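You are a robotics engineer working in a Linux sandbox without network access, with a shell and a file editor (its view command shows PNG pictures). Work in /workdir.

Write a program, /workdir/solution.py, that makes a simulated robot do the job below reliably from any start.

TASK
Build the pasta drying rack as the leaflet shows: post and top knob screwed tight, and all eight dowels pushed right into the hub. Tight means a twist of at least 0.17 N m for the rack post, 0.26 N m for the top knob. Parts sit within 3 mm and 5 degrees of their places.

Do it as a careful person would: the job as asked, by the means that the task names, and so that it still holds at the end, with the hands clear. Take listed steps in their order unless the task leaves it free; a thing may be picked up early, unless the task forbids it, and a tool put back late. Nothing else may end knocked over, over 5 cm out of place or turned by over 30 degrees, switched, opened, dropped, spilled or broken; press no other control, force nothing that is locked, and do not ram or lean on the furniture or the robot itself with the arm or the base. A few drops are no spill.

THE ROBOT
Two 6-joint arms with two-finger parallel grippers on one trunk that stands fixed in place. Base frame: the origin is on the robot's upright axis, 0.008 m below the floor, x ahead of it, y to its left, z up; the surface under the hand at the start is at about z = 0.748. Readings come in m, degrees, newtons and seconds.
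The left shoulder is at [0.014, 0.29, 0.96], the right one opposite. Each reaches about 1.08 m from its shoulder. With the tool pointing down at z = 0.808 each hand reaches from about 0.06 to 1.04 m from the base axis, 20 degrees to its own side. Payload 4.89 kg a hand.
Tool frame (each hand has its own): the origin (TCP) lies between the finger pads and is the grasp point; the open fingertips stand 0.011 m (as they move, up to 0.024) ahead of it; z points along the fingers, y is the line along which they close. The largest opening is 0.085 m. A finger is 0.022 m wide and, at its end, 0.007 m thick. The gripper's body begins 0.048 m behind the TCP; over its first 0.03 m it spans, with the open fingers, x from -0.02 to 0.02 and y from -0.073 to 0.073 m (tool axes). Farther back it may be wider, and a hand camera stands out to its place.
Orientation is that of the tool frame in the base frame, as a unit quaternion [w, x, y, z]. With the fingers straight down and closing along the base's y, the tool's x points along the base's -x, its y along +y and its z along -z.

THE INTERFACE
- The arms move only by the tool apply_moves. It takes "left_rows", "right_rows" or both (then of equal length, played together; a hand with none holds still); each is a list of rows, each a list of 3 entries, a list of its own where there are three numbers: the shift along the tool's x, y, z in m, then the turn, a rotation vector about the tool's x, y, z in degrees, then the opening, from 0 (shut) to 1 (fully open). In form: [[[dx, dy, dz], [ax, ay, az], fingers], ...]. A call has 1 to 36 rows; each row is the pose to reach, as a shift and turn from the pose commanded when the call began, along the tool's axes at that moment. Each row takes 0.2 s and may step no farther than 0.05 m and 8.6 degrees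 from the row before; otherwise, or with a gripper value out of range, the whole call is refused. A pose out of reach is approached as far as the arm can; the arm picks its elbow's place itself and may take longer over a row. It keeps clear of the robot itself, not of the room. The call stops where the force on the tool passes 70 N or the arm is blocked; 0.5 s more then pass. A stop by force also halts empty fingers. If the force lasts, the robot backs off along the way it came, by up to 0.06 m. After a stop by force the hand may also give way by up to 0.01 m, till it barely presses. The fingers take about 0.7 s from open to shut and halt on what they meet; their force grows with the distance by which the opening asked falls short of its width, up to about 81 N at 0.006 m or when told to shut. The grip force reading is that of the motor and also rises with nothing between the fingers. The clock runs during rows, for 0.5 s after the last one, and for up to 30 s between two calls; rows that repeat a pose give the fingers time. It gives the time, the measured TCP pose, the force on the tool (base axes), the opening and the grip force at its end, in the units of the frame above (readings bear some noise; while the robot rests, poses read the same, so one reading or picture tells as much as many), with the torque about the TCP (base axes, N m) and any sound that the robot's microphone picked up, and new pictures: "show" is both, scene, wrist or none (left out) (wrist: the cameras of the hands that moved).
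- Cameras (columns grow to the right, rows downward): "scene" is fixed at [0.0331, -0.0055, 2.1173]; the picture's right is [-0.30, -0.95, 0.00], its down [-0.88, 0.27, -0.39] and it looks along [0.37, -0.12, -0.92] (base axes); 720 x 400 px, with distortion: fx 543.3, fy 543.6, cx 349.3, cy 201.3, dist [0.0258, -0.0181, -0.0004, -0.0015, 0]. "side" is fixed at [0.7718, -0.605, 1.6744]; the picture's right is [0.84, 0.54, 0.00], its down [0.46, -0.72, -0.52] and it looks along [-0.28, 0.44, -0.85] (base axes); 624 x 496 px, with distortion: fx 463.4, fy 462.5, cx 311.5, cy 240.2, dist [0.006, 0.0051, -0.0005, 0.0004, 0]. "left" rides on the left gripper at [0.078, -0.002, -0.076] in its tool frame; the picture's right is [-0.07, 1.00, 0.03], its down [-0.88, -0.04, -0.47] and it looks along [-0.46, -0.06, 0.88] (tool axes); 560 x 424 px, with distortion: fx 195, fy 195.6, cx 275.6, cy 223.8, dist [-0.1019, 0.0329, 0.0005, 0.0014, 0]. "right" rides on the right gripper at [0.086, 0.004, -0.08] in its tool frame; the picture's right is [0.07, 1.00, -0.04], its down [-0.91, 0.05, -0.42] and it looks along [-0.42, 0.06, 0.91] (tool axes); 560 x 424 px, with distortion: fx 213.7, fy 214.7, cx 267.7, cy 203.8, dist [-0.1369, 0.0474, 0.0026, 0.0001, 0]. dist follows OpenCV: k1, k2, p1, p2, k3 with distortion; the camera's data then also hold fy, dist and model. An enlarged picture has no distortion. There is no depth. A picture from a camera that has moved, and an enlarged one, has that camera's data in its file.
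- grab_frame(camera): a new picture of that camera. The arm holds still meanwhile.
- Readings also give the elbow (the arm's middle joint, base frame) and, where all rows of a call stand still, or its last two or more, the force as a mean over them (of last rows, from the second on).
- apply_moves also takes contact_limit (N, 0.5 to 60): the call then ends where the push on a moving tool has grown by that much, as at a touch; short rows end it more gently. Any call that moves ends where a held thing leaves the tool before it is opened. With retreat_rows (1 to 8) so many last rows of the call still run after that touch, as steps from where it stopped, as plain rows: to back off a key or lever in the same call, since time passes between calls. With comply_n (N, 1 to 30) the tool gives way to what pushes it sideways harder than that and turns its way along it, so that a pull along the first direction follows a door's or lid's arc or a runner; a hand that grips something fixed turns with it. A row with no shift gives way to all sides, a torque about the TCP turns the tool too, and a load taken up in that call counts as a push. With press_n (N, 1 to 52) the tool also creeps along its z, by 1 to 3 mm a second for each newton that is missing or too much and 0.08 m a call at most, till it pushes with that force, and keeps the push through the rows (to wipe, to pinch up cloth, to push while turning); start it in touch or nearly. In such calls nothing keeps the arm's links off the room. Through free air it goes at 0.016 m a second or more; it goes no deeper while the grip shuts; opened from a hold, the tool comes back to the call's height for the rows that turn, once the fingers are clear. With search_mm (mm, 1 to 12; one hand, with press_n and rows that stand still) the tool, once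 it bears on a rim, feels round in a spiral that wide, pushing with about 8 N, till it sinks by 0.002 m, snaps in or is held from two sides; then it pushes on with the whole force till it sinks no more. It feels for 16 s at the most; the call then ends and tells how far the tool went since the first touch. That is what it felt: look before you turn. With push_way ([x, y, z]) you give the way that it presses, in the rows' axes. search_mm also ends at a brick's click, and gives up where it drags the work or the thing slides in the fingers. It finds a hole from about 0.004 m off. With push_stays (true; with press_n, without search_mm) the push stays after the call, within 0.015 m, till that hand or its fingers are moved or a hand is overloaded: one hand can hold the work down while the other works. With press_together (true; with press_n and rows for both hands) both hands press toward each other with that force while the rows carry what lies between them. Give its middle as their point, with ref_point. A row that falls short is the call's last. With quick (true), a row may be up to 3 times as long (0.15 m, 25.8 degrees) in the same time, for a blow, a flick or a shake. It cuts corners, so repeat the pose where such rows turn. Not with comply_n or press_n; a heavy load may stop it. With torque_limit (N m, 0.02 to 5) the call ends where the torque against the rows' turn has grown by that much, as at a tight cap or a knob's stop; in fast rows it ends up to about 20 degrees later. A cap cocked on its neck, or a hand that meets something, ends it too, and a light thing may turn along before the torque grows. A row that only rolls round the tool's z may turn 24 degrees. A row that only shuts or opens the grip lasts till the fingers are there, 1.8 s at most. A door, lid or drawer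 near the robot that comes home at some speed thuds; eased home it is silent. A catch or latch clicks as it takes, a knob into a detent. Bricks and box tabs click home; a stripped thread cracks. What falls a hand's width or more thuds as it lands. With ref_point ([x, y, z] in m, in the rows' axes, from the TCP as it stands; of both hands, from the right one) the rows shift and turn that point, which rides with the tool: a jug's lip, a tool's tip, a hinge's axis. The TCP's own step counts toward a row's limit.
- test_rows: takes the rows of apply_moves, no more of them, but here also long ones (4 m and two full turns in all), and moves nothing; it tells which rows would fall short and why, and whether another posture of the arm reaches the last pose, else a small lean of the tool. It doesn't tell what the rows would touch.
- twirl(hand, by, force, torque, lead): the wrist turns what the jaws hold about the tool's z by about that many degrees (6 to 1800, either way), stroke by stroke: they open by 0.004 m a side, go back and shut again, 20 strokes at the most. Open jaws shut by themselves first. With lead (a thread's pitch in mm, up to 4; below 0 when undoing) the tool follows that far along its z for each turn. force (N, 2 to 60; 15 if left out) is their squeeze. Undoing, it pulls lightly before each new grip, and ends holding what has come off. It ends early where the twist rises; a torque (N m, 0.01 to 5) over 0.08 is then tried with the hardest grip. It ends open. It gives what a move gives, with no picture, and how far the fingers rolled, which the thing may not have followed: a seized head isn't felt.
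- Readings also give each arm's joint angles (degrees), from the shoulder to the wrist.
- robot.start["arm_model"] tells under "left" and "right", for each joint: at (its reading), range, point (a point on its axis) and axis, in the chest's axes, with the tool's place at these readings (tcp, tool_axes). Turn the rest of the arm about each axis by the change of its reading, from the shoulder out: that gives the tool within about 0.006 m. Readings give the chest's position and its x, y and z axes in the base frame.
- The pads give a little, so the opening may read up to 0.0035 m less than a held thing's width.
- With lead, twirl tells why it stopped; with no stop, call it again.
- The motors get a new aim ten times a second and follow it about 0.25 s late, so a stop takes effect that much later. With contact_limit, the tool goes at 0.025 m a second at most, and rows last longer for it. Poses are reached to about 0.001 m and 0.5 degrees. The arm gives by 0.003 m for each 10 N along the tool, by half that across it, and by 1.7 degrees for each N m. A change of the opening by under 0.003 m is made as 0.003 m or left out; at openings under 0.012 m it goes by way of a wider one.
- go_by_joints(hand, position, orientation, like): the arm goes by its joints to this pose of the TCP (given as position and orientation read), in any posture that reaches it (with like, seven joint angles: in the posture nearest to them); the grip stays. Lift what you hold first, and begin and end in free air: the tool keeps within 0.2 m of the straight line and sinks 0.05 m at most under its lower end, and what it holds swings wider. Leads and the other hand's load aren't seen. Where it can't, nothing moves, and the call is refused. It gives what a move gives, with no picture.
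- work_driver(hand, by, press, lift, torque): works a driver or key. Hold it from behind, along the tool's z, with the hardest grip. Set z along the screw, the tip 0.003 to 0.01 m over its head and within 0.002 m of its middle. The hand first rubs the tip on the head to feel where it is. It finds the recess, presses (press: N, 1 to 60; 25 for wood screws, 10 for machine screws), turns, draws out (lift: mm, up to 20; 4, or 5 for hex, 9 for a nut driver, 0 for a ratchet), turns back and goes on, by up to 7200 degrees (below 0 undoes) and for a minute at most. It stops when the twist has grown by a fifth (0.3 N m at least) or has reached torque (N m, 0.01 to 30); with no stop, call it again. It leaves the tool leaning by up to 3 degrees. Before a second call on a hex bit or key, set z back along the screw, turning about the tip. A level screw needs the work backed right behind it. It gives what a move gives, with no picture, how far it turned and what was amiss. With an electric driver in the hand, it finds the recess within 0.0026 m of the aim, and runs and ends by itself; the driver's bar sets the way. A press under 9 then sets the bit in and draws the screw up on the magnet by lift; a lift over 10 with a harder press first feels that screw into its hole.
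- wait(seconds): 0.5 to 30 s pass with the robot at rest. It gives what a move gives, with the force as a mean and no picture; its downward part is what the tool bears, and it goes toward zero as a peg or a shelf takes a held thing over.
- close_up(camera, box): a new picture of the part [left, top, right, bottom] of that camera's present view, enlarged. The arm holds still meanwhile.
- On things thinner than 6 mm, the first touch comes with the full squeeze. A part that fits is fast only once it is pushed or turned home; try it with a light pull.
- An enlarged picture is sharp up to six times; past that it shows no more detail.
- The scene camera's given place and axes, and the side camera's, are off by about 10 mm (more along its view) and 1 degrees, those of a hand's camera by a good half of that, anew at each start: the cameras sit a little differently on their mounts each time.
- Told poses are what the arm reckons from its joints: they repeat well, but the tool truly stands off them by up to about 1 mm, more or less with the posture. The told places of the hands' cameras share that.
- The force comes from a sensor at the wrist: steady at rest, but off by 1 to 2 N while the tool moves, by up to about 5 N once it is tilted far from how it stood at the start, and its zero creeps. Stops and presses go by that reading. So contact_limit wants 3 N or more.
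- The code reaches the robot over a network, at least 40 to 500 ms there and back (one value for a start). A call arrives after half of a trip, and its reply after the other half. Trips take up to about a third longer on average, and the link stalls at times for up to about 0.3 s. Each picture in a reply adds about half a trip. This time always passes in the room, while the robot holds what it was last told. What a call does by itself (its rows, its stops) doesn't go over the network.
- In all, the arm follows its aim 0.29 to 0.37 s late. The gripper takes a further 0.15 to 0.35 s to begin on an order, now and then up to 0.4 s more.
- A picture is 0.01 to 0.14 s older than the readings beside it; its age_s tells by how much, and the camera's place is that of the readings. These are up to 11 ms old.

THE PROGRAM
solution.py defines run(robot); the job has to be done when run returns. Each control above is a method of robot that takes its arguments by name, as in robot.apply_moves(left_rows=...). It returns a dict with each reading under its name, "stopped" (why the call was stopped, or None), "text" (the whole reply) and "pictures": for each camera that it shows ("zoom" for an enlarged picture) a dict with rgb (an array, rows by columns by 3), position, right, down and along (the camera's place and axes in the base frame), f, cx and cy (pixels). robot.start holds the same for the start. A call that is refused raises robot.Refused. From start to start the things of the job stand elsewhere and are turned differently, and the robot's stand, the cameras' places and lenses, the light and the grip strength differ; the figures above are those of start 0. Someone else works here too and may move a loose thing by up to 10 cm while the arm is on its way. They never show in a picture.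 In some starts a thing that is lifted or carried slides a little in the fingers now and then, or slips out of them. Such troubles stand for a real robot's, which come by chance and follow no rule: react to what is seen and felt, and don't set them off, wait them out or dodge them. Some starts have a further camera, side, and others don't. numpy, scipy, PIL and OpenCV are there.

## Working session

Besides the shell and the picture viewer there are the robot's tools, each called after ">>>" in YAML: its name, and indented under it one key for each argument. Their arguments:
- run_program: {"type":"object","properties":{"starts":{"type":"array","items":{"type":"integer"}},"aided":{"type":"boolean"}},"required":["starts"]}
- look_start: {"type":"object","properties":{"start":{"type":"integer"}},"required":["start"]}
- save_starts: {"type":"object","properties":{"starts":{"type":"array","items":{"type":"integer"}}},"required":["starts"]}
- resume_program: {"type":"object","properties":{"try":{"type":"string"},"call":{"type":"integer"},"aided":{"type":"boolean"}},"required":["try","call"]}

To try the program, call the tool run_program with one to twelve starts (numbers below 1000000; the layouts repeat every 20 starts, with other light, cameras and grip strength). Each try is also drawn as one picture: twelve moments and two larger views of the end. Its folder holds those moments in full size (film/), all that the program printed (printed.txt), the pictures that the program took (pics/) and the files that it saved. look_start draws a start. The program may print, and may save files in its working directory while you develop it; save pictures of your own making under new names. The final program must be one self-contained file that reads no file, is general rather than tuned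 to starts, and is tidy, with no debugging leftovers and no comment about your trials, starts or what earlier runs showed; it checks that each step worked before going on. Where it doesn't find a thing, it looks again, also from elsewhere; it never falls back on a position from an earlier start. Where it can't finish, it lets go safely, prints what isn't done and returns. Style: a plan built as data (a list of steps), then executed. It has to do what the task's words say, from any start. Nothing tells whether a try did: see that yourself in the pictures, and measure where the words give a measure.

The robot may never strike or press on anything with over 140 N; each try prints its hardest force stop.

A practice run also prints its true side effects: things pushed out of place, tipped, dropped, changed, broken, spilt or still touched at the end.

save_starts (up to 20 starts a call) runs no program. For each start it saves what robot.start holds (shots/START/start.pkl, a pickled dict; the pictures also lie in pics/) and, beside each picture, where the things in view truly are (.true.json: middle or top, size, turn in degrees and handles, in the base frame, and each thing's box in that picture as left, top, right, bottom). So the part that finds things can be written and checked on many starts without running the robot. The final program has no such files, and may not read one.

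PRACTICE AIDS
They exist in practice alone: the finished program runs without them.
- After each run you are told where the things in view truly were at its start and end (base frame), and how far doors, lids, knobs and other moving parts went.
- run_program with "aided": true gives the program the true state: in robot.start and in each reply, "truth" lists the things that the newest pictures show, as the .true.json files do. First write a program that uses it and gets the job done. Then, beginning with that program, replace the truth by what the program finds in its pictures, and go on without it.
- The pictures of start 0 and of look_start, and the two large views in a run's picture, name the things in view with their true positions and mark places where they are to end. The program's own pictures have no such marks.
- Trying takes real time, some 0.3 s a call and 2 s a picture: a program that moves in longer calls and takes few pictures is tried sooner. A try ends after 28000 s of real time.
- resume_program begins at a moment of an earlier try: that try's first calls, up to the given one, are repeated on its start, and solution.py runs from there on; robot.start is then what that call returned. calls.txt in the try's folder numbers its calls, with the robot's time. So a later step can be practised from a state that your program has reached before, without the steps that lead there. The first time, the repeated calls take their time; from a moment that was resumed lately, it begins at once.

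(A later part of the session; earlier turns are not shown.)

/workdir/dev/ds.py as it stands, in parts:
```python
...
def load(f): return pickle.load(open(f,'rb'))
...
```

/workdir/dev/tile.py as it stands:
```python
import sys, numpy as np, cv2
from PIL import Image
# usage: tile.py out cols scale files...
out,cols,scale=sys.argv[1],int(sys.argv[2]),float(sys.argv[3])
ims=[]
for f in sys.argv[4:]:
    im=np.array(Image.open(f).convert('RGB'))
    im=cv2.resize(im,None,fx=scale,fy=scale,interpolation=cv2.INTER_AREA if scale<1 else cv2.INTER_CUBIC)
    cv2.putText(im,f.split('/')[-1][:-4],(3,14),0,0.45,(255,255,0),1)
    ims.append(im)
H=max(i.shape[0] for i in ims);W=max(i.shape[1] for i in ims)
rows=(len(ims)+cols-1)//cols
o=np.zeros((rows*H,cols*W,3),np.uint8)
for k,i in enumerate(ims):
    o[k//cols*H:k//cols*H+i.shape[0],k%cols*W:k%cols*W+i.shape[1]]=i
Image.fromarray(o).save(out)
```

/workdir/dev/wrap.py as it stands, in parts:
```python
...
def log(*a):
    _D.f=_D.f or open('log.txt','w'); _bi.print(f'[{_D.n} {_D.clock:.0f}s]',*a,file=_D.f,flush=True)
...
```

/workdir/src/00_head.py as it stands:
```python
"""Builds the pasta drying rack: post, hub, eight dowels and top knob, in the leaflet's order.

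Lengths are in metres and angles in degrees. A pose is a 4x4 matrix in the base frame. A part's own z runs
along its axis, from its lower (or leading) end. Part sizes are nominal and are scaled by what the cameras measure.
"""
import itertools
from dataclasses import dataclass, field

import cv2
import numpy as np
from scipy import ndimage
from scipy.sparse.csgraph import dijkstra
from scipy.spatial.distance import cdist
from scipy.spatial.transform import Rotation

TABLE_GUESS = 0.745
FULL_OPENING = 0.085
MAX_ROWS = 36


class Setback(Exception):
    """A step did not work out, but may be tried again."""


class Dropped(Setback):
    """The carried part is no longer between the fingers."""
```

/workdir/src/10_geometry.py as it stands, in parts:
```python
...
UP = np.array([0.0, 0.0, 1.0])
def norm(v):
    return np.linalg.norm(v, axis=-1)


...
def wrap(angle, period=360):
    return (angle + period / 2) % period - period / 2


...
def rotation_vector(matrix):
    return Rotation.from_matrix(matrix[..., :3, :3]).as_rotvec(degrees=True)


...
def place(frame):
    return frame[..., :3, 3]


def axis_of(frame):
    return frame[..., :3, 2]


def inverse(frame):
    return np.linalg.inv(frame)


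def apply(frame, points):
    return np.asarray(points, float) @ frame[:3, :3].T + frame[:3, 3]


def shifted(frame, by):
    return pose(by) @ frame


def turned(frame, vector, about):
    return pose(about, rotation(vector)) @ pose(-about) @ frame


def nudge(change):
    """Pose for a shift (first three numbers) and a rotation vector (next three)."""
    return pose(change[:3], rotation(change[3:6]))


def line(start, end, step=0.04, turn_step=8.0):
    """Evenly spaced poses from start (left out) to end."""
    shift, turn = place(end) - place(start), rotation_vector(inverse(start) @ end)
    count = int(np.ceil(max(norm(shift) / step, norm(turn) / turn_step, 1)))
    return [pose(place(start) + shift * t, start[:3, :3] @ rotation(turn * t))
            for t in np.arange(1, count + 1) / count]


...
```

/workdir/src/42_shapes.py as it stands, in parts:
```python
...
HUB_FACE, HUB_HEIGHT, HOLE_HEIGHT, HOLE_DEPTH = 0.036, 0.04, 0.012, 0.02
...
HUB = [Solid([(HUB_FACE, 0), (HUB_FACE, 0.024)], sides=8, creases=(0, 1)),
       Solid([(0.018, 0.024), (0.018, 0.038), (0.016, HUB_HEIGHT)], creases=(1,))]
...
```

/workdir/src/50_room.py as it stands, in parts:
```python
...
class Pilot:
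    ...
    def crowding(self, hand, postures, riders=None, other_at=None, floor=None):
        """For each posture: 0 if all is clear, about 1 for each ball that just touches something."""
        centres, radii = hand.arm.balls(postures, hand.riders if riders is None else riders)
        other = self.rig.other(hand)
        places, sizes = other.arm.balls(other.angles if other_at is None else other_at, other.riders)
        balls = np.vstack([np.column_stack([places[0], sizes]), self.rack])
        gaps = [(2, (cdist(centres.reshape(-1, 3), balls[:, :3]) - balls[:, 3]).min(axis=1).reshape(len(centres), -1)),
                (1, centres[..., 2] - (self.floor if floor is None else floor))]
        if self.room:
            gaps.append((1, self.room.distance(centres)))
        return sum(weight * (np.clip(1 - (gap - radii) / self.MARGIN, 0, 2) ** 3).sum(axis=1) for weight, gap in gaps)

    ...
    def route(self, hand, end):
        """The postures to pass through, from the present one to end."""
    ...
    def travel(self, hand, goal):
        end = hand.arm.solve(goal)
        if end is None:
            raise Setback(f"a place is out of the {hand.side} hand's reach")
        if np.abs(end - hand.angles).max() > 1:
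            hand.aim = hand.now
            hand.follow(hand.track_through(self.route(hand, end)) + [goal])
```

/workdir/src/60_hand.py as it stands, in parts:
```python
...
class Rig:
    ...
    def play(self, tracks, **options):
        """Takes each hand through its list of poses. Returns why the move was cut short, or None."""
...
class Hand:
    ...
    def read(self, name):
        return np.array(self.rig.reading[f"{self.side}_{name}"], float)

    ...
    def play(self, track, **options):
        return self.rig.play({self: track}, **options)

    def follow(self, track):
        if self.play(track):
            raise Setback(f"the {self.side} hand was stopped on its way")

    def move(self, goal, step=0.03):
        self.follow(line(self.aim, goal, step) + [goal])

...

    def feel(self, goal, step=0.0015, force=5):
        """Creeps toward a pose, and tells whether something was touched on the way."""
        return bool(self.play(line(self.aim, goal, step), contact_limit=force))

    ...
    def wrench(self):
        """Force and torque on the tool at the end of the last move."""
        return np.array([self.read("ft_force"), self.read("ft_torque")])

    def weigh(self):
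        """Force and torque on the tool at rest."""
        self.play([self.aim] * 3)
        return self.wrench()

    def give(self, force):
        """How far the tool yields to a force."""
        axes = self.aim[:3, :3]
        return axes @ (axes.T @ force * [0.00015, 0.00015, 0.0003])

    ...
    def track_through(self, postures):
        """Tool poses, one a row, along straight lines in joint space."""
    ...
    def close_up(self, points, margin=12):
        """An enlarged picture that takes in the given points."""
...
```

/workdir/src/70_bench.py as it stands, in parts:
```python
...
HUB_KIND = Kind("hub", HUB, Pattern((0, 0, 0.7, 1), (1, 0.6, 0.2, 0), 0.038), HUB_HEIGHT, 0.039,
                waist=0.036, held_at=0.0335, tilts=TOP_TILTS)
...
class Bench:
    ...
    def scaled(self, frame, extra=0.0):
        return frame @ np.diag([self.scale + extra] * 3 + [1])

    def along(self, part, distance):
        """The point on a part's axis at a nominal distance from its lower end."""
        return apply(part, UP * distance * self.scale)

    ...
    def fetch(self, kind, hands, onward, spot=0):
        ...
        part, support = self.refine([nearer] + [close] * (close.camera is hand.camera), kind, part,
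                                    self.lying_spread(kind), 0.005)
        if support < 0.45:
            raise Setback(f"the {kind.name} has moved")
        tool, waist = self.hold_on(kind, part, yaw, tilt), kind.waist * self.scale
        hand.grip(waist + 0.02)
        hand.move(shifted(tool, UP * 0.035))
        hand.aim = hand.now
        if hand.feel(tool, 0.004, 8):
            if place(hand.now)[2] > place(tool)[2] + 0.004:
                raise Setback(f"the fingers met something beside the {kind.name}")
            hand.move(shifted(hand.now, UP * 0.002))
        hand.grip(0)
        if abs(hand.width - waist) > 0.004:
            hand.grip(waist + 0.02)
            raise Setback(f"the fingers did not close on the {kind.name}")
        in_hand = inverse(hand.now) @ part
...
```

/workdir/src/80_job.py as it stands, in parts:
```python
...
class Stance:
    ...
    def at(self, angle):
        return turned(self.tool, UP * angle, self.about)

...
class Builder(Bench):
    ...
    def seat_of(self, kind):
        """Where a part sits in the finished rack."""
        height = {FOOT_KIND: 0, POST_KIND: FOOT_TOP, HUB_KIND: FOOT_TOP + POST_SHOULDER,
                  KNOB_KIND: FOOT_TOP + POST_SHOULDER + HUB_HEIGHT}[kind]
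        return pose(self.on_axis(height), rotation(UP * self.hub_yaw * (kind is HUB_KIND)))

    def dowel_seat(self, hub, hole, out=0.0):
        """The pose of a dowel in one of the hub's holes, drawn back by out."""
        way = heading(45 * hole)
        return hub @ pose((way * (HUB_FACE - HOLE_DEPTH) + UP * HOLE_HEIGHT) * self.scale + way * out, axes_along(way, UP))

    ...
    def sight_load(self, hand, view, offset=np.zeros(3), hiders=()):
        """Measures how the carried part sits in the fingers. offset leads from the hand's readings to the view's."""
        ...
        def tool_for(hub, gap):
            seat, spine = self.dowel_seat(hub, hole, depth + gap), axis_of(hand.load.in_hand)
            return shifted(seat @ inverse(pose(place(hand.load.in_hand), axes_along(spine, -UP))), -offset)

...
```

```bash
cd /workdir && sed -n 1,290p src/80_job.py
```

```text
# ---------------------------------------------------------------- building the rack

@dataclass
class Stance:
    """A hand on something that turns about the rack's axis. It may swing tool from low to high degrees."""

    hand: Hand
    tilt: float
    tool: np.ndarray
    about: np.ndarray
    low: float
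    high: float
    angle: float = 0.0

    def at(self, angle):
        return turned(self.tool, UP * angle, self.about)

    def recentre(self, point):
        self.tool, self.about = shifted(self.tool, point - self.about), point

    def swing_to(self, angle, rate=None, lead=0.0, **options):
        """Swings by rate degrees a row, sinking by lead each clockwise turn. Tells whether it was stopped."""
        rate = min(rate or 22, 22 if abs(axis_of(self.tool)[2]) > 0.9999999 else 8)
        angles = np.linspace(self.angle, angle, 2 + int(abs(angle - self.angle) / rate))[1:]
        stopped = self.hand.play([shifted(self.at(a), UP * lead * (a - self.angle) / 360) for a in angles], **options)
        if stopped:
            reached = bearing(self.hand.now[:3, 1]) - bearing(self.tool[:3, 1])
            angle = (self.angle + angle) / 2 + wrap(reached - (self.angle + angle) / 2)
        self.recentre(self.about + UP * lead * (angle - self.angle) / 360)
        self.angle = angle
        return bool(stopped)

    def twist(self, zero):
        """The torque with which the work resists a clockwise turn."""
        force, torque = self.hand.wrench() - zero
        return (torque + np.cross(place(self.hand.now) - self.about, force))[2]


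@dataclass
class Team:
    """One hand holds the hub while the other pushes dowels along way. offset leads from the pusher's readings to the holder's."""

    holder: Stance
    pusher: Hand
    way: np.ndarray
    offset: np.ndarray = None


class Builder(Bench):
    """The steps of the leaflet."""

    def __init__(self, robot):
        super().__init__(robot)
        self.hub_yaw, self.filled = 0.0, set()
        self.team = self.knob_stance = None
        self.views, self.calibrated = [View(hand.camera.wide, hand.camera, hand.width) for hand in self.hands], []

    def on_axis(self, height):
        return self.base + UP * height * self.scale

    def seat_of(self, kind):
        """Where a part sits in the finished rack."""
        height = {FOOT_KIND: 0, POST_KIND: FOOT_TOP, HUB_KIND: FOOT_TOP + POST_SHOULDER,
                  KNOB_KIND: FOOT_TOP + POST_SHOULDER + HUB_HEIGHT}[kind]
        return pose(self.on_axis(height), rotation(UP * self.hub_yaw * (kind is HUB_KIND)))

    def dowel_seat(self, hub, hole, out=0.0):
        """The pose of a dowel in one of the hub's holes, drawn back by out."""
        way = heading(45 * hole)
        return hub @ pose((way * (HUB_FACE - HOLE_DEPTH) + UP * HOLE_HEIGHT) * self.scale + way * out, axes_along(way, UP))

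    def note_fitted(self, kind):
        self.wanted[kind] -= 1
        self.outline_rack()

    def outline_rack(self):
        balls = [np.empty((0, 4))]
        hub = self.along(self.seat_of(HUB_KIND), HOLE_HEIGHT)
        if not self.wanted[POST_KIND]:
            top = self.along(self.seat_of(KNOB_KIND), 0 if self.wanted[KNOB_KIND] else 0.025)
            balls.append(balls_along(self.on_axis(0.04), top, 0.018, 12))
        if not self.wanted[HUB_KIND]:
            balls.append([[*hub, 0.038 * self.scale]])
        for hole in self.filled:
            way = heading(self.hub_yaw + 45 * hole) * self.scale
            balls.append(balls_along(hub + way * 0.05, hub + way * 0.17, 0.013, 7))
        self.pilot.rack = np.vstack(balls)

    def sight_rack(self, hand, kind, hiders=(), rise=0.0):
        """Measures a fitted part with this hand's camera, and takes the rack's axis from it."""
        guess = shifted(self.seat_of(kind), UP * rise)
        points = self.extent(kind, guess)
        view = hand.close_up(points[points[:, 2] > points[:, 2].max() - 0.07])
        lean = 1.0 if kind is HUB_KIND else 0.05
        about = pose(self.along(guess, kind.length - 0.02))
        part, support = self.refine([view], kind, guess, [0.005, 0.005, 0.002, lean, lean, 8], 0.012, about, hiders)
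        if support < 0.5:
            raise Setback(f"the {kind.name} is not seen where the rack should stand")
        self.base = level(self.along(part, kind.length - 0.02)) + UP * self.table
        if kind is HUB_KIND:
            self.hub_yaw = bearing(part[:3, 0])
        self.outline_rack()
        return part

    def sight_load(self, hand, view, offset=np.zeros(3), hiders=()):
        """Measures how the carried part sits in the fingers. offset leads from the hand's readings to the view's."""
        load, tool = hand.load, shifted(hand.now, offset)
        about = tool @ pose([0, 0, 0.012])
        hiders = list(hiders) + gripper_hiders(tool, hand.width) * (view.camera is not hand.camera)
        spread = [0.006, 0.0002, 0.006, 0.15, 6, 0.15] if load.kind.cradle else [0.004, 0.0005, 0.004, 0.7, 5, 0.7]
        best, best_support = None, 0.0
        for pitch in (0, -6, 6, -13, 13, -21, 21):
            for spin in (0, -15, 15) if load.kind is HUB_KIND else (0,):
                guess = turned(tool @ load.in_hand @ pose([0, 0, 0], rotation(UP * spin)), tool[:3, 1] * pitch, place(about))
                if load.kind is HUB_KIND:
                    guess = self.refine([view], load.kind, guess, [0.004] * 3 + [3, 3, 10], 0.012, None, hiders)[0]
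                part, support = self.refine([view], load.kind, guess, spread, 0.015, about, hiders)
                if support > best_support + 0.03:
                    best, best_support = part, support
            if best_support > 0.8:
                break
        if best_support < 0.5:
            raise Setback(f"the {load.kind.name} cannot be made out in the fingers")
        load.in_hand = inverse(tool) @ best
        return best

    # -- setting a part on the rack

    def upright_over(self, in_hand, point, yaw):
        """The tool pose, coming from yaw, that holds a part upright with its lower end at point."""
        spine = axis_of(in_hand)
        carried = pose(place(in_hand), axes_along(spine, np.cross([0, 1, 0], spine)))
        return pose(point, rotation(UP * yaw)) @ inverse(carried)

    def placing(self, kind, hand, in_hand):
        """The best way to bring a carried part over the rack, as (cost, yaw, tool pose to look from)."""
        tip = self.on_axis(0.032 if kind is POST_KIND else FOOT_TOP + POST_LENGTH)
        options = []
        for turn in range(-90, 91, 15):
            yaw = hand.outward(tip) + turn
            over, seated = (self.upright_over(in_hand, point, yaw) for point in (tip + UP * 0.025, place(self.seat_of(kind))))
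            for away in (180,) if kind is POST_KIND else (-90, 90):
                look = shifted(over, heading(yaw + away) * 0.075)
                cost = self.pilot.strain(hand, [look, over, seated, shifted(seated, UP * 0.05)])
                options.append((cost + 0.002 * abs(turn - 30 * (kind is KNOB_KIND)), yaw, look))
        return min(options, key=lambda option: option[0])

    def bring(self, kind):
        """Fetches a part for the top of the rack, unless a hand still carries it."""
        def onward(hand, in_hand):
            cost = self.placing(kind, hand, in_hand)[0]
            if kind is KNOB_KIND and cost < np.inf:
                tool = self.upright_over(in_hand, self.on_axis(FOOT_TOP + POST_LENGTH), hand.outward(self.base))
                cost += 60 / (10 + np.ptp(self.pilot.sweep(hand, [tool], self.base)))
            return cost

        return next((hand for hand in self.hands if hand.load), None) or self.fetch(kind, self.hands, onward)

    def lower_on(self, hand, under, tip, sinks):
        """Lines the carried part up with the part under it and lowers it until it rests, sinks below that part's tip."""
        kind = hand.load.kind
        for attempt in range(3):
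            cost, yaw, look = self.placing(kind, hand, hand.load.in_hand)
            if cost > 12:
                raise Setback(f"the {kind.name} cannot be brought over the rack as it is held")
            self.pilot.travel(hand, look)
            points = self.extent(kind, hand.now @ hand.load.in_hand)
            points = np.vstack([points[points[:, 2] < place(hand.now)[2] + 0.02], place(hand.now)])
            carried = self.sight_load(hand, hand.close_up(points))
            top = self.along(self.sight_rack(hand, under, [(kind.shape, self.scaled(carried))]), tip)
            touching = self.upright_over(hand.load.in_hand, top, yaw)
            hand.move(shifted(touching, UP * 0.02))
            hand.settle(shifted(touching, UP * 0.005))
            touched = hand.feel(shifted(touching, -UP * (sinks + 0.005)))
            if attempt and sinks and place(touching)[2] - place(hand.now)[2] < sinks - 0.0025:
                hand.play([hand.aim] * 2, press_n=9, search_mm=4, push_way=(-hand.aim[2, :3]).tolist())
            if touched and abs(place(touching)[2] - place(hand.now)[2] - sinks) < 0.0025:
                return
            hand.aim = hand.now
            hand.move(shifted(hand.now, UP * (place(touching)[2] + 0.025 - place(hand.now)[2])), 0.005)
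        raise Setback(f"the {kind.name} does not go onto the {under.name}")

    # -- turning things about the rack's axis

    def stances(self, hand, holding, yaw):
        """For each tilt at which the hand can hold on from yaw, a stance. holding(yaw, tilt) gives the tool pose."""
        for tilt in TOP_TILTS:
            tool = holding(yaw, tilt)
            if self.pilot.strain(hand, [tool, shifted(tool, UP * 0.055)]) < np.inf:
                about = level(self.base) + UP * place(tool)[2]
                yield Stance(hand, tilt, tool, about, *self.pilot.sweep(hand, [tool], about))

    def take_stance(self, stance, kind, width, rise=0.0):
        """Comes down with open fingers round a fitted part, after a look at it."""
        hand, expected = stance.hand, self.along(self.seat_of(kind), kind.length - 0.02) + UP * rise
        hand.opening = FULL_OPENING
        self.pilot.travel(hand, shifted(stance.tool, UP * 0.055))
        part = self.sight_rack(hand, kind, rise=rise)
        stance.recentre(stance.about + self.along(part, kind.length - 0.02) - expected)
        hand.opening = width + 0.016
        hand.settle(stance.tool)

    def turning_stance(self, holding):
        options = [stance for hand in self.hands for stance in self.stances(hand, holding, hand.outward(self.base))]
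        best = max(options, default=None, key=lambda stance: min(stance.high - stance.low, 300) * (1 + (stance.tilt == 0))
                   - 3 * stance.tilt - 100 * norm(place(stance.hand.now) - stance.about))
        if best is None or best.high - best.low < 40:
            raise Setback("neither hand can turn the top of the rack")
        self.rest(self.rig.other(best.hand))
        return best

    def regrip(self, stance, width, angle, opening):
        """Lets go, swings to angle and grips again. Returns the wrench from just before the grip."""
        hand = stance.hand
        if hand.opening < width + 0.01:
            hand.grip(width + 0.014)
        if norm(rotation_vector(inverse(hand.aim) @ stance.at(stance.angle))) > 1e-6:
            hand.move(stance.at(stance.angle))
        stance.swing_to(angle)
        zero = hand.wrench()
        hand.grip(opening)
        return zero

    def screw_down(self, stance, width, free_turn, limit):
        """Turns clockwise, stroke by stroke, until the thread resists; slowly once free_turn is used up."""
        lead, turn = THREAD_PITCH * self.scale, 0.0
        while turn < free_turn + 1000:
            brisk = np.clip(free_turn - turn, 0, stance.high - stance.low)
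            self.regrip(stance, width, stance.high, width - 0.003)
            if abs(stance.hand.width - width) > 0.004:
                raise Setback("the part to be turned is not between the fingers")
            stopped = brisk > 5 and stance.swing_to(stance.high - brisk, None, lead, torque_limit=limit + 0.05)
            if not stopped and stance.angle > stance.low:
                stopped = stance.swing_to(stance.low, 6, lead, torque_limit=limit)
            turn += stance.high - stance.angle
            if stopped:
                return turn
        raise Setback("the thread does not come to an end")

    def tighten(self, stance, width, wanted, step):
        """Twists in small steps, pressing down so that the foot cannot turn along. Returns the torque reached."""
        hand = stance.hand
        zero = self.regrip(stance, width, min(stance.high, max(stance.low + 70, 30)), 0)
        press, torques = hand.give(-UP * 28), [0.0, 0.0]
        hand.move(shifted(hand.aim, press), 0.003)
        while stance.angle - step >= stance.low and len(torques) < 18 and min(torques[-2:]) < wanted:
            stance.angle -= step if torques[-1] < 0.6 * wanted else step / 3
            hand.follow([shifted(stance.at(stance.angle), press)] * 3)
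            torques.append(stance.twist(zero))
        hand.move(stance.at(stance.angle), 0.003)
        hand.grip(width + 0.014)
        return max(map(min, zip(torques, torques[1:])))

    def screw_tight(self, stance, width, free_turn, needed, wanted, step):
        for _ in range(5):
            free_turn -= self.screw_down(stance, width, free_turn, 0.7 * needed)
            if self.tighten(stance, width, wanted, step) > 1.5 * needed:
                self.let_go(stance.hand)
                return
        raise Setback("the thread does not come tight")

    # -- dowels

    def form_team(self, pusher):
        """Puts the other hand on the hub's collar, its fingers in line with the way the dowels will be pushed."""
        holder, hub = self.rig.other(pusher), self.seat_of(HUB_KIND)
        options = []
        for turn, side, tilt in itertools.product(range(-70, 71, 10), (-90, 90), TOP_TILTS):
            yaw = pusher.outward(self.base) + turn
            hold = self.hold_on(HUB_KIND, hub, yaw + side, tilt)
            cost = self.pilot.strain(holder, [hold, shifted(hold, UP * 0.055)]) + 0.008 * tilt + 0.001 * abs(turn)
            if cost < np.inf:
                seats = [self.dowel_seat(pose(place(hub), rotation(UP * yaw)), 4, out) for out in (0, 0.05)]
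                pushes = [self.hold_on(DOWEL_KIND, seat, 0, DOWEL_KIND.tilts[0]) for seat in seats]
                cost += self.pilot.strain(pusher, pushes + [shifted(pushes[1], UP * 0.05)], holder.arm.solve(hold))
                options.append((cost + 0.002 * abs(wrap(yaw + side - holder.outward(self.base))), yaw, hold, tilt))
        teams = []
        for cost, yaw, hold, tilt in sorted(options, key=lambda option: option[0])[:12]:
            stance = Stance(holder, tilt, hold, place(hub), *self.pilot.sweep(holder, [hold], self.base))
            if cost < 12 and stance.high - stance.low >= 30:
                teams.append((cost + 30 / min(stance.high - stance.low, 120), Team(stance, pusher, heading(yaw))))
        if not teams:
            raise Setback("the hands cannot both reach the hub")
        team = min(teams, key=lambda option: option[0])[1]
        self.rest(pusher)
        self.take_stance(team.holder, HUB_KIND, HUB_KIND.waist * self.scale)
        self.team = team
        holder.grip(0)
        if abs(holder.width - HUB_KIND.waist * self.scale) > 0.004:
```

```bash
cd /workdir && sed -n 291,530p src/80_job.py; cat dev/mk.sh dev/wrap.py
```

```text
            raise Setback("the fingers did not close on the hub")
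        seat = self.dowel_seat(pose(place(self.seat_of(HUB_KIND)), rotation(UP * bearing(team.way))), 4, 0.025)
        pusher.opening = FULL_OPENING
        self.pilot.travel(pusher, shifted(self.hold_on(DOWEL_KIND, seat, 0, DOWEL_KIND.tilts[0]), UP * 0.045))
        hiders = [(DOWEL, self.scaled(self.dowel_seat(self.seat_of(HUB_KIND), hole))) for hole in self.filled]
        seen = self.sight_rack(pusher, HUB_KIND, hiders + gripper_hiders(holder.now, holder.width))
        team.offset = self.along(self.sight_rack(holder, HUB_KIND, hiders), HOLE_HEIGHT) - self.along(seen, HOLE_HEIGHT)
        if norm(team.offset) > 0.005:
            raise Setback("the two cameras disagree about the hub")

    def disband(self):
        if self.team:
            team, self.team = self.team, None
            self.let_go(team.holder.hand)

    def sight_hub(self, hand):
        hiders = [(DOWEL, self.scaled(self.dowel_seat(self.seat_of(HUB_KIND), hole))) for hole in self.filled]
        return self.sight_rack(hand, HUB_KIND, hiders)

    def present(self, holes):
        """Turns the hub until the nearest of these holes faces the pusher. Returns that hole."""
        stance, width = self.team.holder, HUB_KIND.waist * self.scale

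        def missing(hole):
            return wrap(bearing(-self.team.way) - self.hub_yaw - 45 * hole)

        def carry_to(angle):
            self.hub_yaw += angle - stance.angle
            if abs(angle - stance.angle) > 0.3 and stance.swing_to(angle, 8, torque_limit=0.6):
                self.hub_yaw += stance.angle - angle
                raise Setback("the hub does not turn freely")

        hole = min(holes, key=lambda hole: abs(missing(hole)))
        for _ in range(10):
            if abs(stance.angle + missing(hole)) > 5:
                carry_to(np.clip(stance.angle + missing(hole) + np.clip(-missing(hole), stance.low, stance.high),
                                 stance.low, stance.high))
                self.regrip(stance, width, np.clip(-missing(hole), stance.low, stance.high), 0)
                continue
            carry_to(stance.angle + missing(hole))
            self.sight_hub(stance.hand)
            if abs(missing(hole)) < 2:
                return hole
        raise Setback("the hub does not follow the fingers")

    def line_up(self, hole):
        """Brings the carried dowel's tip just in front of the hole, as the holder's camera sees them. Returns the gap."""
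        hand, holder, offset = self.team.pusher, self.team.holder.hand, self.team.offset
        depth = HOLE_DEPTH * self.scale

        def tool_for(hub, gap):
            seat, spine = self.dowel_seat(hub, hole, depth + gap), axis_of(hand.load.in_hand)
            return shifted(seat @ inverse(pose(place(hand.load.in_hand), axes_along(spine, -UP))), -offset)

        hub = self.seat_of(HUB_KIND)
        self.pilot.travel(hand, shifted(tool_for(hub, 0.045), UP * 0.04))
        hub = self.sight_hub(holder)
        hand.move(tool_for(hub, 0.03), 0.015)
        for _ in range(5):
            carried = shifted(hand.now, offset) @ hand.load.in_hand
            view = holder.close_up([self.along(carried, -0.015), self.along(carried, 0.075)])
            carried = self.sight_load(hand, view, offset, [(HUB, self.scaled(hub))])
            error = inverse(self.dowel_seat(hub, hole, depth)) @ carried
            if norm(place(error)[:2]) < 0.0006 and place(error)[2] < 0.008 and norm(axis_of(error)[:2]) < 0.015:
                return place(error)[2]
            hand.aim = hand.now
            hand.settle(tool_for(hub, 0.006))
        raise Setback("the dowel cannot be lined up with its hole")

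    def push_home(self, way, travel):
        """Pushes along way, the holder bracing against it, until the dowel stalls after about travel. Returns how far it went."""
        hand, holder = self.team.pusher, self.team.holder.hand
        zero = hand.weigh()[0]
        aims, starts = (hand.aim, holder.aim), (place(hand.now), place(holder.now))
        advance = brace = drift = gone = force = sliding = stiff = 0.0
        aside, home = np.zeros(3), False
        while not home and force < 60 and gone < travel + 0.005:
            closing = 0.0025 if force < 50 else 0.0015
            share = drift + 0.45 * stiff * closing
            advance, brace = advance + closing - share, brace + share
            goals = shifted(aims[0], way * advance + aside), shifted(aims[1], -way * brace)
            if self.rig.play({hand: [goals[0]] * 3, holder: [goals[1]] * 3}):
                break
            felt = hand.wrench()[0] - zero
            drift = (place(holder.now) - starts[1]) @ way
            before, gone, force = gone, (place(hand.now) - starts[0]) @ way - drift, -felt @ way
            stiff = np.clip(1 - (gone - before) / closing, 0, 1) * (force > 3)
            sliding = force if stiff < 0.6 else sliding
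            home = gone > travel - 0.002 and stiff > 0.7 and force > min(sliding + 9, 58)
            across = felt + way * force
            aside = aside + hand.give(across) * 0.7 * (norm(across) > 2)
            if gone < travel - 0.85 * HOLE_DEPTH * self.scale and force > 14:
                break
        goals = shifted(aims[0], way * gone + aside), aims[1]
        self.rig.play({one: line(one.aim, goal, norm(place(one.aim) - place(goal)) / 3.5 + 1e-6)
                       for one, goal in zip((hand, holder), goals)})
        return gone, home

    def choose_dowel(self):
        """The pusher and the number of the spot to take the next dowel from."""
        options = []
        for (number, (point, yaw)), hand in itertools.product(enumerate(self.spots[DOWEL_KIND]), self.hands):
            part = self.lying_poses(DOWEL_KIND, point + UP, point, yaw)[0]
            cost = self.grasps(DOWEL_KIND, [hand], part, lambda *_: 0)[0]
            cost += 8 * ramp(hand.flank * (self.base[1] - point[1]), 0, 0.15)
            options.append((cost + 3 * bool(self.team and self.team.pusher is not hand), number, hand))
        cost, number, hand = min(options, key=lambda option: option[0], default=(np.inf, None, None))
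        if cost == np.inf:
            raise Setback("no loose dowel is in view and in reach")
        return hand, number

    # -- the steps

    def survey(self):
        self.looks = getattr(self, "looks", -1) + 1
        views = self.overview(self.looks) + self.views
        self.views = []
        self.find_foot(views)
        self.find_parts(views)
        for hand in self.hands:
            if hand not in self.calibrated:
                views += self.calibrate(hand)
                self.calibrated.append(hand)
        self.find_parts(views)

    def set_post(self):
        hand = self.bring(POST_KIND)
        self.lower_on(hand, FOOT_KIND, 0.032, 0.0055 * self.scale)
        hand.load = None
        hand.grip(hand.width + 0.03)
        self.note_fitted(POST_KIND)
        hand.move(hand.now @ pose(-UP * 0.08), 0.02)

    def screw_post(self):
        width, proud = 0.0142 * self.scale, 0.0045 * self.scale
        point = self.along(self.seat_of(POST_KIND), POST_SHOULDER + 0.02) + UP * proud
        stance = self.turning_stance(lambda yaw, tilt: pinch(point, 0.02 * self.scale - 0.003, yaw, tilt, width))
        self.take_stance(stance, POST_KIND, width, proud)
        self.screw_tight(stance, width, 1150, POST_TORQUE, 0.45, 4)

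    def set_hub(self):
        hand = self.bring(HUB_KIND)
        self.lower_on(hand, POST_KIND, POST_LENGTH, (POST_LENGTH - POST_SHOULDER) * self.scale)
        self.hub_yaw = bearing((hand.now @ hand.load.in_hand)[:3, 0])
        self.note_fitted(HUB_KIND)
        self.let_go(hand)

    def fit_dowel(self):
        hand, spot = self.choose_dowel()
        if not self.team or self.team.pusher is not hand:
            self.disband()
            self.form_team(hand)
        self.fetch(DOWEL_KIND, [hand], lambda *_: 0, spot)
        free = [hole for hole in range(8) if hole not in self.filled]
        crosswise = [hole for hole in free if all((hole - other) % 2 == 0 for other in self.filled)]
        hole = self.present(crosswise or free)
        travel = self.line_up(hole) + HOLE_DEPTH * self.scale
        gone, home = self.push_home(-axis_of(hand.now @ hand.load.in_hand), travel)
        if not home:
            raise Setback("the dowel did not go home")
        self.filled.add(hole)
        self.note_fitted(DOWEL_KIND)
        self.let_go(hand, 0.05)

    def set_knob(self):
        hand = self.bring(KNOB_KIND)
        self.lower_on(hand, HUB_KIND, POST_LENGTH - POST_SHOULDER, 0.0)
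        about = place(hand.now @ hand.load.in_hand)
        stance = Stance(hand, 0, shifted(hand.now, -UP * 0.001), about, *self.pilot.sweep(hand, [hand.now], about))
        stance.swing_to(max(stance.low, -170), 8, THREAD_PITCH * self.scale)
        hand.move(shifted(hand.aim, UP * 0.001))
        zero = hand.weigh()[0]
        hand.move(shifted(hand.aim, UP * 0.002), 0.001)
        pull = (zero - hand.weigh()[0])[2]
        hand.move(shifted(hand.aim, -UP * 0.002), 0.001)
        if pull < 2:
            raise Setback("the knob has not caught the thread")
        self.note_fitted(KNOB_KIND)
        self.let_go(hand)

    def screw_knob(self):
        width, proud = KNOB_KIND.waist * self.scale, 0.0085 * self.scale
        knob = shifted(self.seat_of(KNOB_KIND), UP * proud)
        stance = self.turning_stance(lambda yaw, tilt: self.hold_on(KNOB_KIND, knob, yaw, tilt))
        self.take_stance(stance, KNOB_KIND, width, proud)
        self.screw_tight(stance, width, 2300, KNOB_TORQUE, 0.9, 5)

    def clear_hands(self):
        self.disband()
        self.rest(*self.hands)

    def recover(self):
        """Frees both hands after a setback and looks at the table again."""
        for hand in self.hands:
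            if hand.load:
                self.put_back(hand)
        self.disband()
        if len(self.calibrated) == 2:
            self.look_again()


# ---------------------------------------------------------------- the plan

POST_TORQUE, KNOB_TORQUE = 0.17, 0.26
ATTEMPTS = 5

PLAN = [
    ("find the parts", Builder.survey),
    ("stand the post on the foot's stud", Builder.set_post),
    ("screw the post tight", Builder.screw_post),
    ("slide the hub onto the post", Builder.set_hub),
    *[(f"push dowel {number} into the hub", Builder.fit_dowel) for number in range(1, 9)],
    ("let go of the hub", Builder.disband),
    ("start the top knob on its thread", Builder.set_knob),
    ("screw the top knob tight", Builder.screw_knob),
    ("take the hands away", Builder.clear_hands),
]


def run(robot):
    builder = Builder(robot)
    for number, (name, step) in enumerate(PLAN):
        for attempt in range(ATTEMPTS):
            try:
                if attempt:
                    builder.recover()
                step(builder)
                break
            except (Setback, robot.Refused) as trouble:
                print(f"{name}: {trouble}")
        else:
            print("Not done: " + "; ".join(name for name, _ in PLAN[number:]))
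            return
    print("The rack is built.")
#!/bin/bash
# usage: mk.sh ["dict(...)" [experiment.py]]   (no args: clean build)
cd /workdir; cat src/*.py > solution.py
if [ -n "$1" ]; then echo "CFG=$1" >> solution.py; cat dev/wrap.py $2 >> solution.py; fi
python3 -c "import solution"


# ======== development wrapper (not part of the final program)
import pickle as _pk, time as _tm, traceback as _tb, os as _os, builtins as _bi, sys as _sys
np.set_printoptions(precision=3,suppress=True,linewidth=200)
class _D: n=0; fit=0; f=None; t0=_tm.time(); clock=0; truth=[]; b=None; fails=0
def log(*a):
    _D.f=_D.f or open('log.txt','w'); _bi.print(f'[{_D.n} {_D.clock:.0f}s]',*a,file=_D.f,flush=True)
def print(*a):
    log('PRINT',*a); _bi.print(*a); _D.fails+=1
    if _D.fails>CFG.get('fails',99) : raise _Stop()
class _Stop(Exception): pass
class _Proxy:
    def __init__(s,r): s._r=r; s.start=r.start; s.Refused=r.Refused
    def __getattr__(s,name):
        def call(**k):
            r=getattr(s._r,name)(**k); _D.n+=1; _D.clock=r.get('clock',_D.clock)
            if r.get('truth'): _D.truth=r['truth']
            if name=='apply_moves':
                extra=[l[:150] for l in r['text'].split('\n') if l and not l.startswith(('left_','right_','chest','clock','left joints','right joints'))]
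                if extra: log('  note',extra)
                who=[f.name for f in _tb.extract_stack()]
                for h in('left','right'):
                    if h+'_rows' in k and set(who)&set(CFG.get('trace',())): log('   ',who[-4:-2],h[0],len(k[h+'_rows']),r[h+'_position'],'F',r[h+'_ft_force'],'T',r[h+'_ft_torque'],'w',r[h+'_grip_width'],r[h+'_gripper_force'])
            return r
        return call
_fit=fit
def fit(sights,spread,reach):
    x,sup=_fit(sights,spread,reach); _D.last=(sights,x,sup)
    who=[f.name for f in _tb.extract_stack() if f.name in('calibrate','locate','fetch','sight_rack','sight_load','inspect')][-1:]
    key=(id(sights[0].view),id(sights[0].shape)); 
    if key!=getattr(_D,'key',None): _D.key=key; _D.best=-1; _D.fit+=1
    if sup>_D.best:
        _D.best=sup; q=sights[0]; im=q.view.rgb.copy(); ok=(np.abs(q.misfit(x))<1+0.0003*q.density)&(q.trust>0.3)
        for p,o in zip(q.pixels_at(x),ok): cv2.circle(im,tuple(np.rint(p*16).astype(int).tolist()),16,(0,255,255) if o else (255,0,0),-1,cv2.LINE_AA,4)
        cv2.putText(im,'%.2f'%sup,(3,32),0,.5,(255,255,0)); _os.makedirs('fits',exist_ok=True); cv2.imwrite(f'fits/{_D.n:03d}_{"".join(who)}.jpg',im[...,::-1])
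    return x,sup
_NAMES={'foot':'marble foot','post':'rack post','hub':'rack hub','dowel':'drying dowel','knob':'top knob'}
def _err(b,kind,part):
    c=b.along(part,(0.032 if kind.name=='foot' else kind.length)/2); T=[t for t in _D.truth if t['name']==_NAMES[kind.name]]
    s=f'{kind.name} at {c.round(4)} axis {axis_of(part)} sup {_D.best:.2f}'
    if T: t=min(T,key=lambda t:norm(c-t['centre'])); s+=f" err {((c-t['centre'])*1000).round(1)} true yaw {t['yaw']} tilt {t['tilt']}"
    return s
def _hook(cls,name,after):
    if not hasattr(cls,name): return
    f=getattr(cls,name)
    def g(*a,**k):
        r=f(*a,**k); after(r,*a,**k); return r
    setattr(cls,name,g)
_hook(Bench,'locate',lambda r,b,kind,*a,**k:log('locate',_err(b,kind,r[0])))
_hook(Bench,'fetch',lambda r,b,*a,**k:log('fetched',r.side,'w',r.width,'in_hand',place(r.load.in_hand)*1000,axis_of(r.load.in_hand)))
_hook(Bench,'calibrate',lambda r,b,h:log('calibrated',h.side,place(h.camera.correction)*1000,'s %.4f'%b.scale,_err(b,FOOT_KIND,pose(b.base))))
_hook(Bench,'find_parts',lambda r,b,v:(log('spots',{k.name:[tuple((p[:2]*1000).round().astype(int).tolist()) for p,*_ in s] for k,s in b.spots.items()}),cv2.imwrite('room.png',(b.pilot.room.heights.clip(0,1)**.5*255).astype(np.uint8)[::-1,::-1])))
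_hook(Builder,'sight_rack',lambda r,b,h,kind,*a,**k:log('rack',h.side,_err(b,kind,r),'yaw %.1f'%b.hub_yaw))
_hook(Builder,'sight_load',lambda r,b,h,*a,**k:log('load',_err(b,h.load.kind,r),'in_hand',place(h.load.in_hand)*1000,axis_of(h.load.in_hand)))
_hook(Builder,'take_stance',lambda r,b,s,*a,**k:log('stance',s.hand.side,'tilt',s.tilt,s.low,s.high))
_hook(Builder,'screw_down',lambda r,*a,**k:log('screw_down turned',r))
_hook(Builder,'tighten',lambda r,*a,**k:log('tighten',r))
_hook(Stance,'twist',lambda r,s,z:log('   twist %.2f at %.1f'%(r,s.angle),(s.hand.wrench()-z)[0].round(1)))
_hook(Builder,'form_team',lambda r,b,*a:log('team way %.0f'%bearing(b.team.way),'offset',b.team.offset*1000))
_hook(Builder,'push_home',lambda r,b,w,t,*a,**k:log('push',r,'of',round(t,4)))
def _route(r,p,h,e):
    c=max(p.crowding(h,np.linspace(a,b,30)).max() for a,b in zip(r,r[1:]))
    if c>0.6: log('  route',h.side,len(r),'crowding %.2f'%c,'ends',p.crowding(h,[r[0],r[-1]]))
_hook(Pilot,'route',_route)
def _grasps(r,b,kind,hands,part,onward,top=None):
    if top: log('grasp cost %.2f'%r[0],r[1].side,'yaw %.0f'%r[3],'tilt',r[4])
_hook(Bench,'grasps',_grasps)
_KINDS={k.name:k for k in(FOOT_KIND,POST_KIND,HUB_KIND,DOWEL_KIND,KNOB_KIND)}
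class _P(_pk.Pickler):
    def persistent_id(s,o):
        if isinstance(o,Kind): return ('kind',o.name)
        if isinstance(o,_Proxy): return ('robot',0)
        if isinstance(o,type) and globals().get(o.__name__) is o: return ('class',o.__name__)
        if isinstance(o,np.ndarray) and o.size>1e6: return ('field',0)
_run=run
def run(robot):
    global PLAN,Builder
    px=_Proxy(robot); B=Builder; first=0
    if CFG.get('state'):
        class U(_pk.Unpickler):
            def persistent_load(s,i): return {'kind':lambda:_KINDS[i[1]],'robot':lambda:px,'class':lambda:globals()[i[1]],'field':lambda:None}[i[0]]()
        first,_D.n,b=U(open(CFG['state'],'rb')).load(); r=b.pilot.room
        r.field=np.float32(ndimage.distance_transform_edt(~(np.arange(0,.8,.01)<=r.heights[...,None]))*.01); Builder=lambda r:b
    def stepper(i,name,f):
        def g(b,*a):
            _D.b=b; log('== STEP',i,name,'real %.0f'%(_tm.time()-_D.t0))
            if i: _os.makedirs('state',exist_ok=True); _P(open(f'state/{i:02d}_{_D.n}.pkl','wb')).dump((i,_D.n,b))
            if i>=CFG.get('stop',99): raise _Stop()
            return f(b,*a)
        return g
    PLAN=[(p[0],stepper(i,*p[:2]),*p[2:]) for i,p in enumerate(PLAN)][first:]
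    try:
        if 'experiment' in globals(): experiment(b if CFG.get('state') else B(px),px)
        else: _run(px)
    except _Stop: pass
    except Exception: log(_tb.format_exc()); _bi.print('CRASH')
    log('END real %.0f'%(_tm.time()-_D.t0))
```

```bash
cd /workdir && ls runs/020_start100/fits | tr '\n' ' '; cd runs/020_start100/fits; python3 /workdir/dev/tile.py /workdir/viz/a.png 3 0.9 116_* 126_* 268_* 275_* 280_* 290_*
```

```text
022_calibrate.jpg 035_calibrate.jpg 038_locate.jpg 040_fetch.jpg 047_sight_load.jpg 048_sight_rack.jpg 057_sight_rack.jpg 105_locate.jpg 108_fetch.jpg 115_sight_load.jpg 116_sight_rack.jpg 125_sight_load.jpg 126_sight_rack.jpg 138_sight_rack.jpg 145_sight_rack.jpg 146_sight_rack.jpg 149_locate.jpg 151_fetch.jpg 161_sight_rack.jpg 163_sight_rack.jpg 165_sight_load.jpg 170_sight_load.jpg 203_locate.jpg 205_fetch.jpg 215_sight_rack.jpg 217_sight_rack.jpg 219_sight_load.jpg 224_sight_load.jpg 254_locate.jpg 256_fetch.jpg 266_sight_rack.jpg 268_sight_rack.jpg 270_sight_load.jpg 275_sight_load.jpg 280_sight_load.jpg 285_sight_load.jpg 290_sight_load.jpg 
```

View /workdir/viz/a.png

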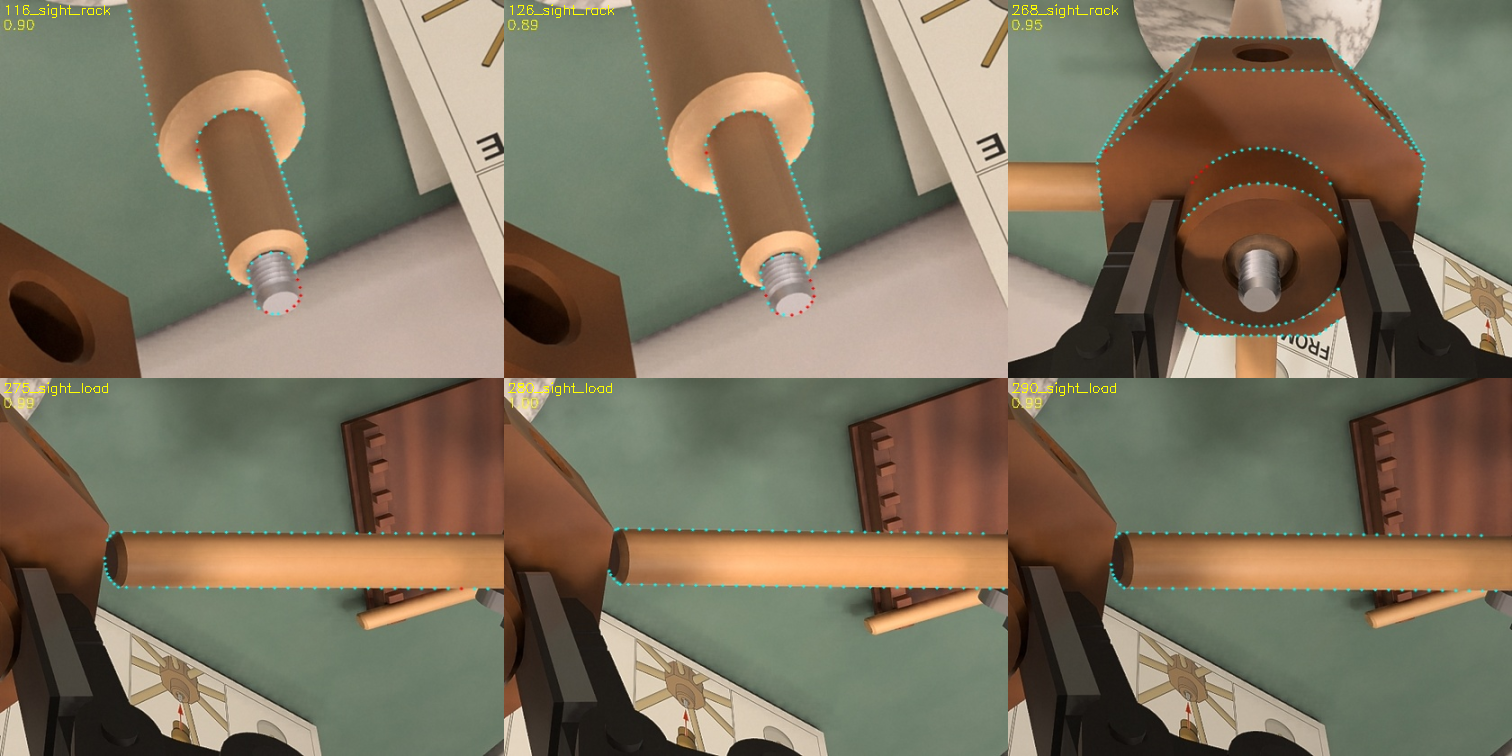

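```bash
cd /workdir && cat > /tmp/p.py <<'EOF'
import re
def sub(path, old, new, count=1):
    s=open(path).read()
    assert s.count(old)>=1, (path, old[:60])
    assert count==0 or s.count(old)==count, (path, old[:60], s.count(old))
    open(path,'w').write(s.replace(old,new))
def between(path, a, b, new):
    s=open(path).read()
    i=s.index(a); k=s.index(b,i+1) if b else len(s)
    open(path,'w').write(s[:i]+new+s[k:])
EOF
cp /tmp/p.py dev/p.py
cat > /tmp/e.py <<'EOF'
import sys; sys.path.insert(0,'/workdir/dev')
from p import *
H='src/60_hand.py'
between(H,'    def move(self, goal','    def feel(','''    def glide(self, goal, step=0.03):
        self.follow(line(self.aim, goal, step) + [goal])

    def trim(self):
        """In free air, draws aim toward the measured pose; the arm's own scatter is only partly followed."""
        error = inverse(self.aim) @ self.now
        change = np.concatenate([place(error), rotation_vector(error)])
        self.aim = self.aim @ nudge(change * (0.35 if norm(change[:3]) < 0.0013 and norm(change[3:]) < 0.4 else 1))

    def move(self, goal, step=0.03):
        self.glide(goal, step)
        self.trim()

    def settle(self, goal, step=0.03):
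        """Goes to a pose in free air and takes out what error is left."""
        for _ in range(3):
            self.glide(goal, step)
            if norm(place(self.now) - place(goal)) < 0.0006:
                break
            self.trim()

''')
R='src/50_room.py'
sub(R,'''            hand.aim = hand.now
            hand.follow(hand.track_through(self.route(hand, end)) + [goal])
''','''            hand.follow(hand.track_through(self.route(hand, end)) + [goal])
            hand.trim()
''')
sub(R,'''(1, centres[..., 2] - (self.floor if floor is None else floor))]''','''(1, np.where(centres[..., 0] > 0.2, centres[..., 2] - (self.floor if floor is None else floor), 1))]''')
B='src/70_bench.py'
sub(B,'''        hand.aim = hand.now
        if hand.feel(tool''','''        if hand.feel(tool''')
J='src/80_job.py'
sub(J,'if attempt and sinks and','if touched and sinks and')
sub(J,'''            hand.move(stance.at(stance.angle))
''','''            hand.glide(stance.at(stance.angle))
''')
sub(J,'hand.move(shifted(hand.aim, press), 0.003)','hand.glide(shifted(hand.aim, press), 0.003)')
sub(J,'hand.move(stance.at(stance.angle), 0.003)','hand.glide(stance.at(stance.angle), 0.003)')
sub(J,'hand.move(shifted(hand.aim, UP * 0.001))','hand.glide(shifted(hand.aim, UP * 0.001))')
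sub(J,'hand.move(shifted(hand.aim, UP * 0.002), 0.001)','hand.glide(shifted(hand.aim, UP * 0.003), 0.001)')
sub(J,'hand.move(shifted(hand.aim, -UP * 0.002), 0.001)','hand.glide(shifted(hand.aim, -UP * 0.003), 0.001)')
between(J,'        for _ in range(5):\n            carried = shifted','    def choose_dowel','''        for tolerance in (0, 0.0009, 0.0011, 0.0013, 0.0015):
            carried = shifted(hand.now, offset) @ hand.load.in_hand
            view = holder.close_up([self.along(carried, -0.015), self.along(carried, 0.075)])
            carried = self.sight_load(hand, view, offset, [(HUB, self.scaled(hub))])
            error = inverse(self.dowel_seat(hub, hole, depth)) @ carried
            if norm(place(error)[:2]) < tolerance and norm(axis_of(error)[:2]) < 0.02:
                return place(error)[2]
            hand.settle(tool_for(hub, 0.005), 0.015)
        raise Setback("the dowel cannot be lined up with its hole")

    def push_home(self, way, travel):
        """Pushes along way until the dowel stalls after about travel, while the holder keeps the hub where it is.

        Returns how far the pusher got, and whether the dowel stalled at the bottom of its hole.
        """
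        hand, holder = self.team.pusher, self.team.holder.hand
        zero = hand.weigh()[0]
        hub = self.along(self.seat_of(HUB_KIND), HOLE_HEIGHT)
        aims, starts = (hand.aim, holder.aim), (hand.now, holder.now)
        bending = np.cross(hub - place(hand.now), way) * WRIST_GIVE
        brace, shift = holder.aim, np.zeros(3)
        drift = gone = force = sliding = stiff = 0.0
        home = False
        while not home and force < 60 and gone < travel + 0.005:
            closing = 0.005 if 8 < force < 24 else 0.003 if force < 52 else 0.002
            shift = shift + way * (closing * (1 - 0.45 * stiff) - drift)
            brace = shifted(starts[1] @ inverse(holder.now) @ brace, -way * 0.45 * stiff * closing)
            goal = shifted(turned(aims[0], bending * force, place(aims[0])), shift)
            if self.rig.play({hand: [goal] * 3, holder: [brace] * 3}):
                break
            felt = hand.wrench()[0] - zero
            advance, drift = ((apply(one.now @ inverse(start), hub) - hub) @ way for one, start in zip((hand, holder), starts))
            before, gone, force = gone, advance - drift, -felt @ way
            stiff = np.clip(1 - (gone - before) / closing, 0, 1) * (force > 3)
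            sliding = force if stiff < 0.6 else sliding
            home = gone > travel - 0.002 and stiff > 0.7 and force > min(sliding + 9, 58)
            across = felt + way * force
            shift = shift + hand.give(across) * 0.7 * (norm(across) > 2)
            if gone < travel - 0.85 * HOLE_DEPTH * self.scale and force > 14:
                break
        goals = shifted(aims[0], shift + way * (gone - shift @ way)), aims[1]
        self.rig.play({one: line(one.aim, goal, norm(place(one.aim) - place(goal)) / 3.5 + 1e-6)
                       for one, goal in zip((hand, holder), goals)})
        return gone, home

''')
sub('src/00_head.py','MAX_ROWS = 36\n','MAX_ROWS = 36\nWRIST_GIVE = 1.7\n')
W='dev/wrap.py'
sub(W,"r[h+'_position'],'F'","r[h+'_position'],'Z',(Rotation.from_quat(np.roll(r[h+'_orientation'],-1)).as_matrix()[:2,2]*57.3).round(1),'F'")
sub(W,"log('   ',who[-4:-2],h[0]","log('   ',who[-4],h[0]")
EOF
python3 /tmp/e.py && dev/mk.sh "dict(fails=2,trace=('push_home','lower_on','set_knob','tighten'))"
```

```text
(no output)
```

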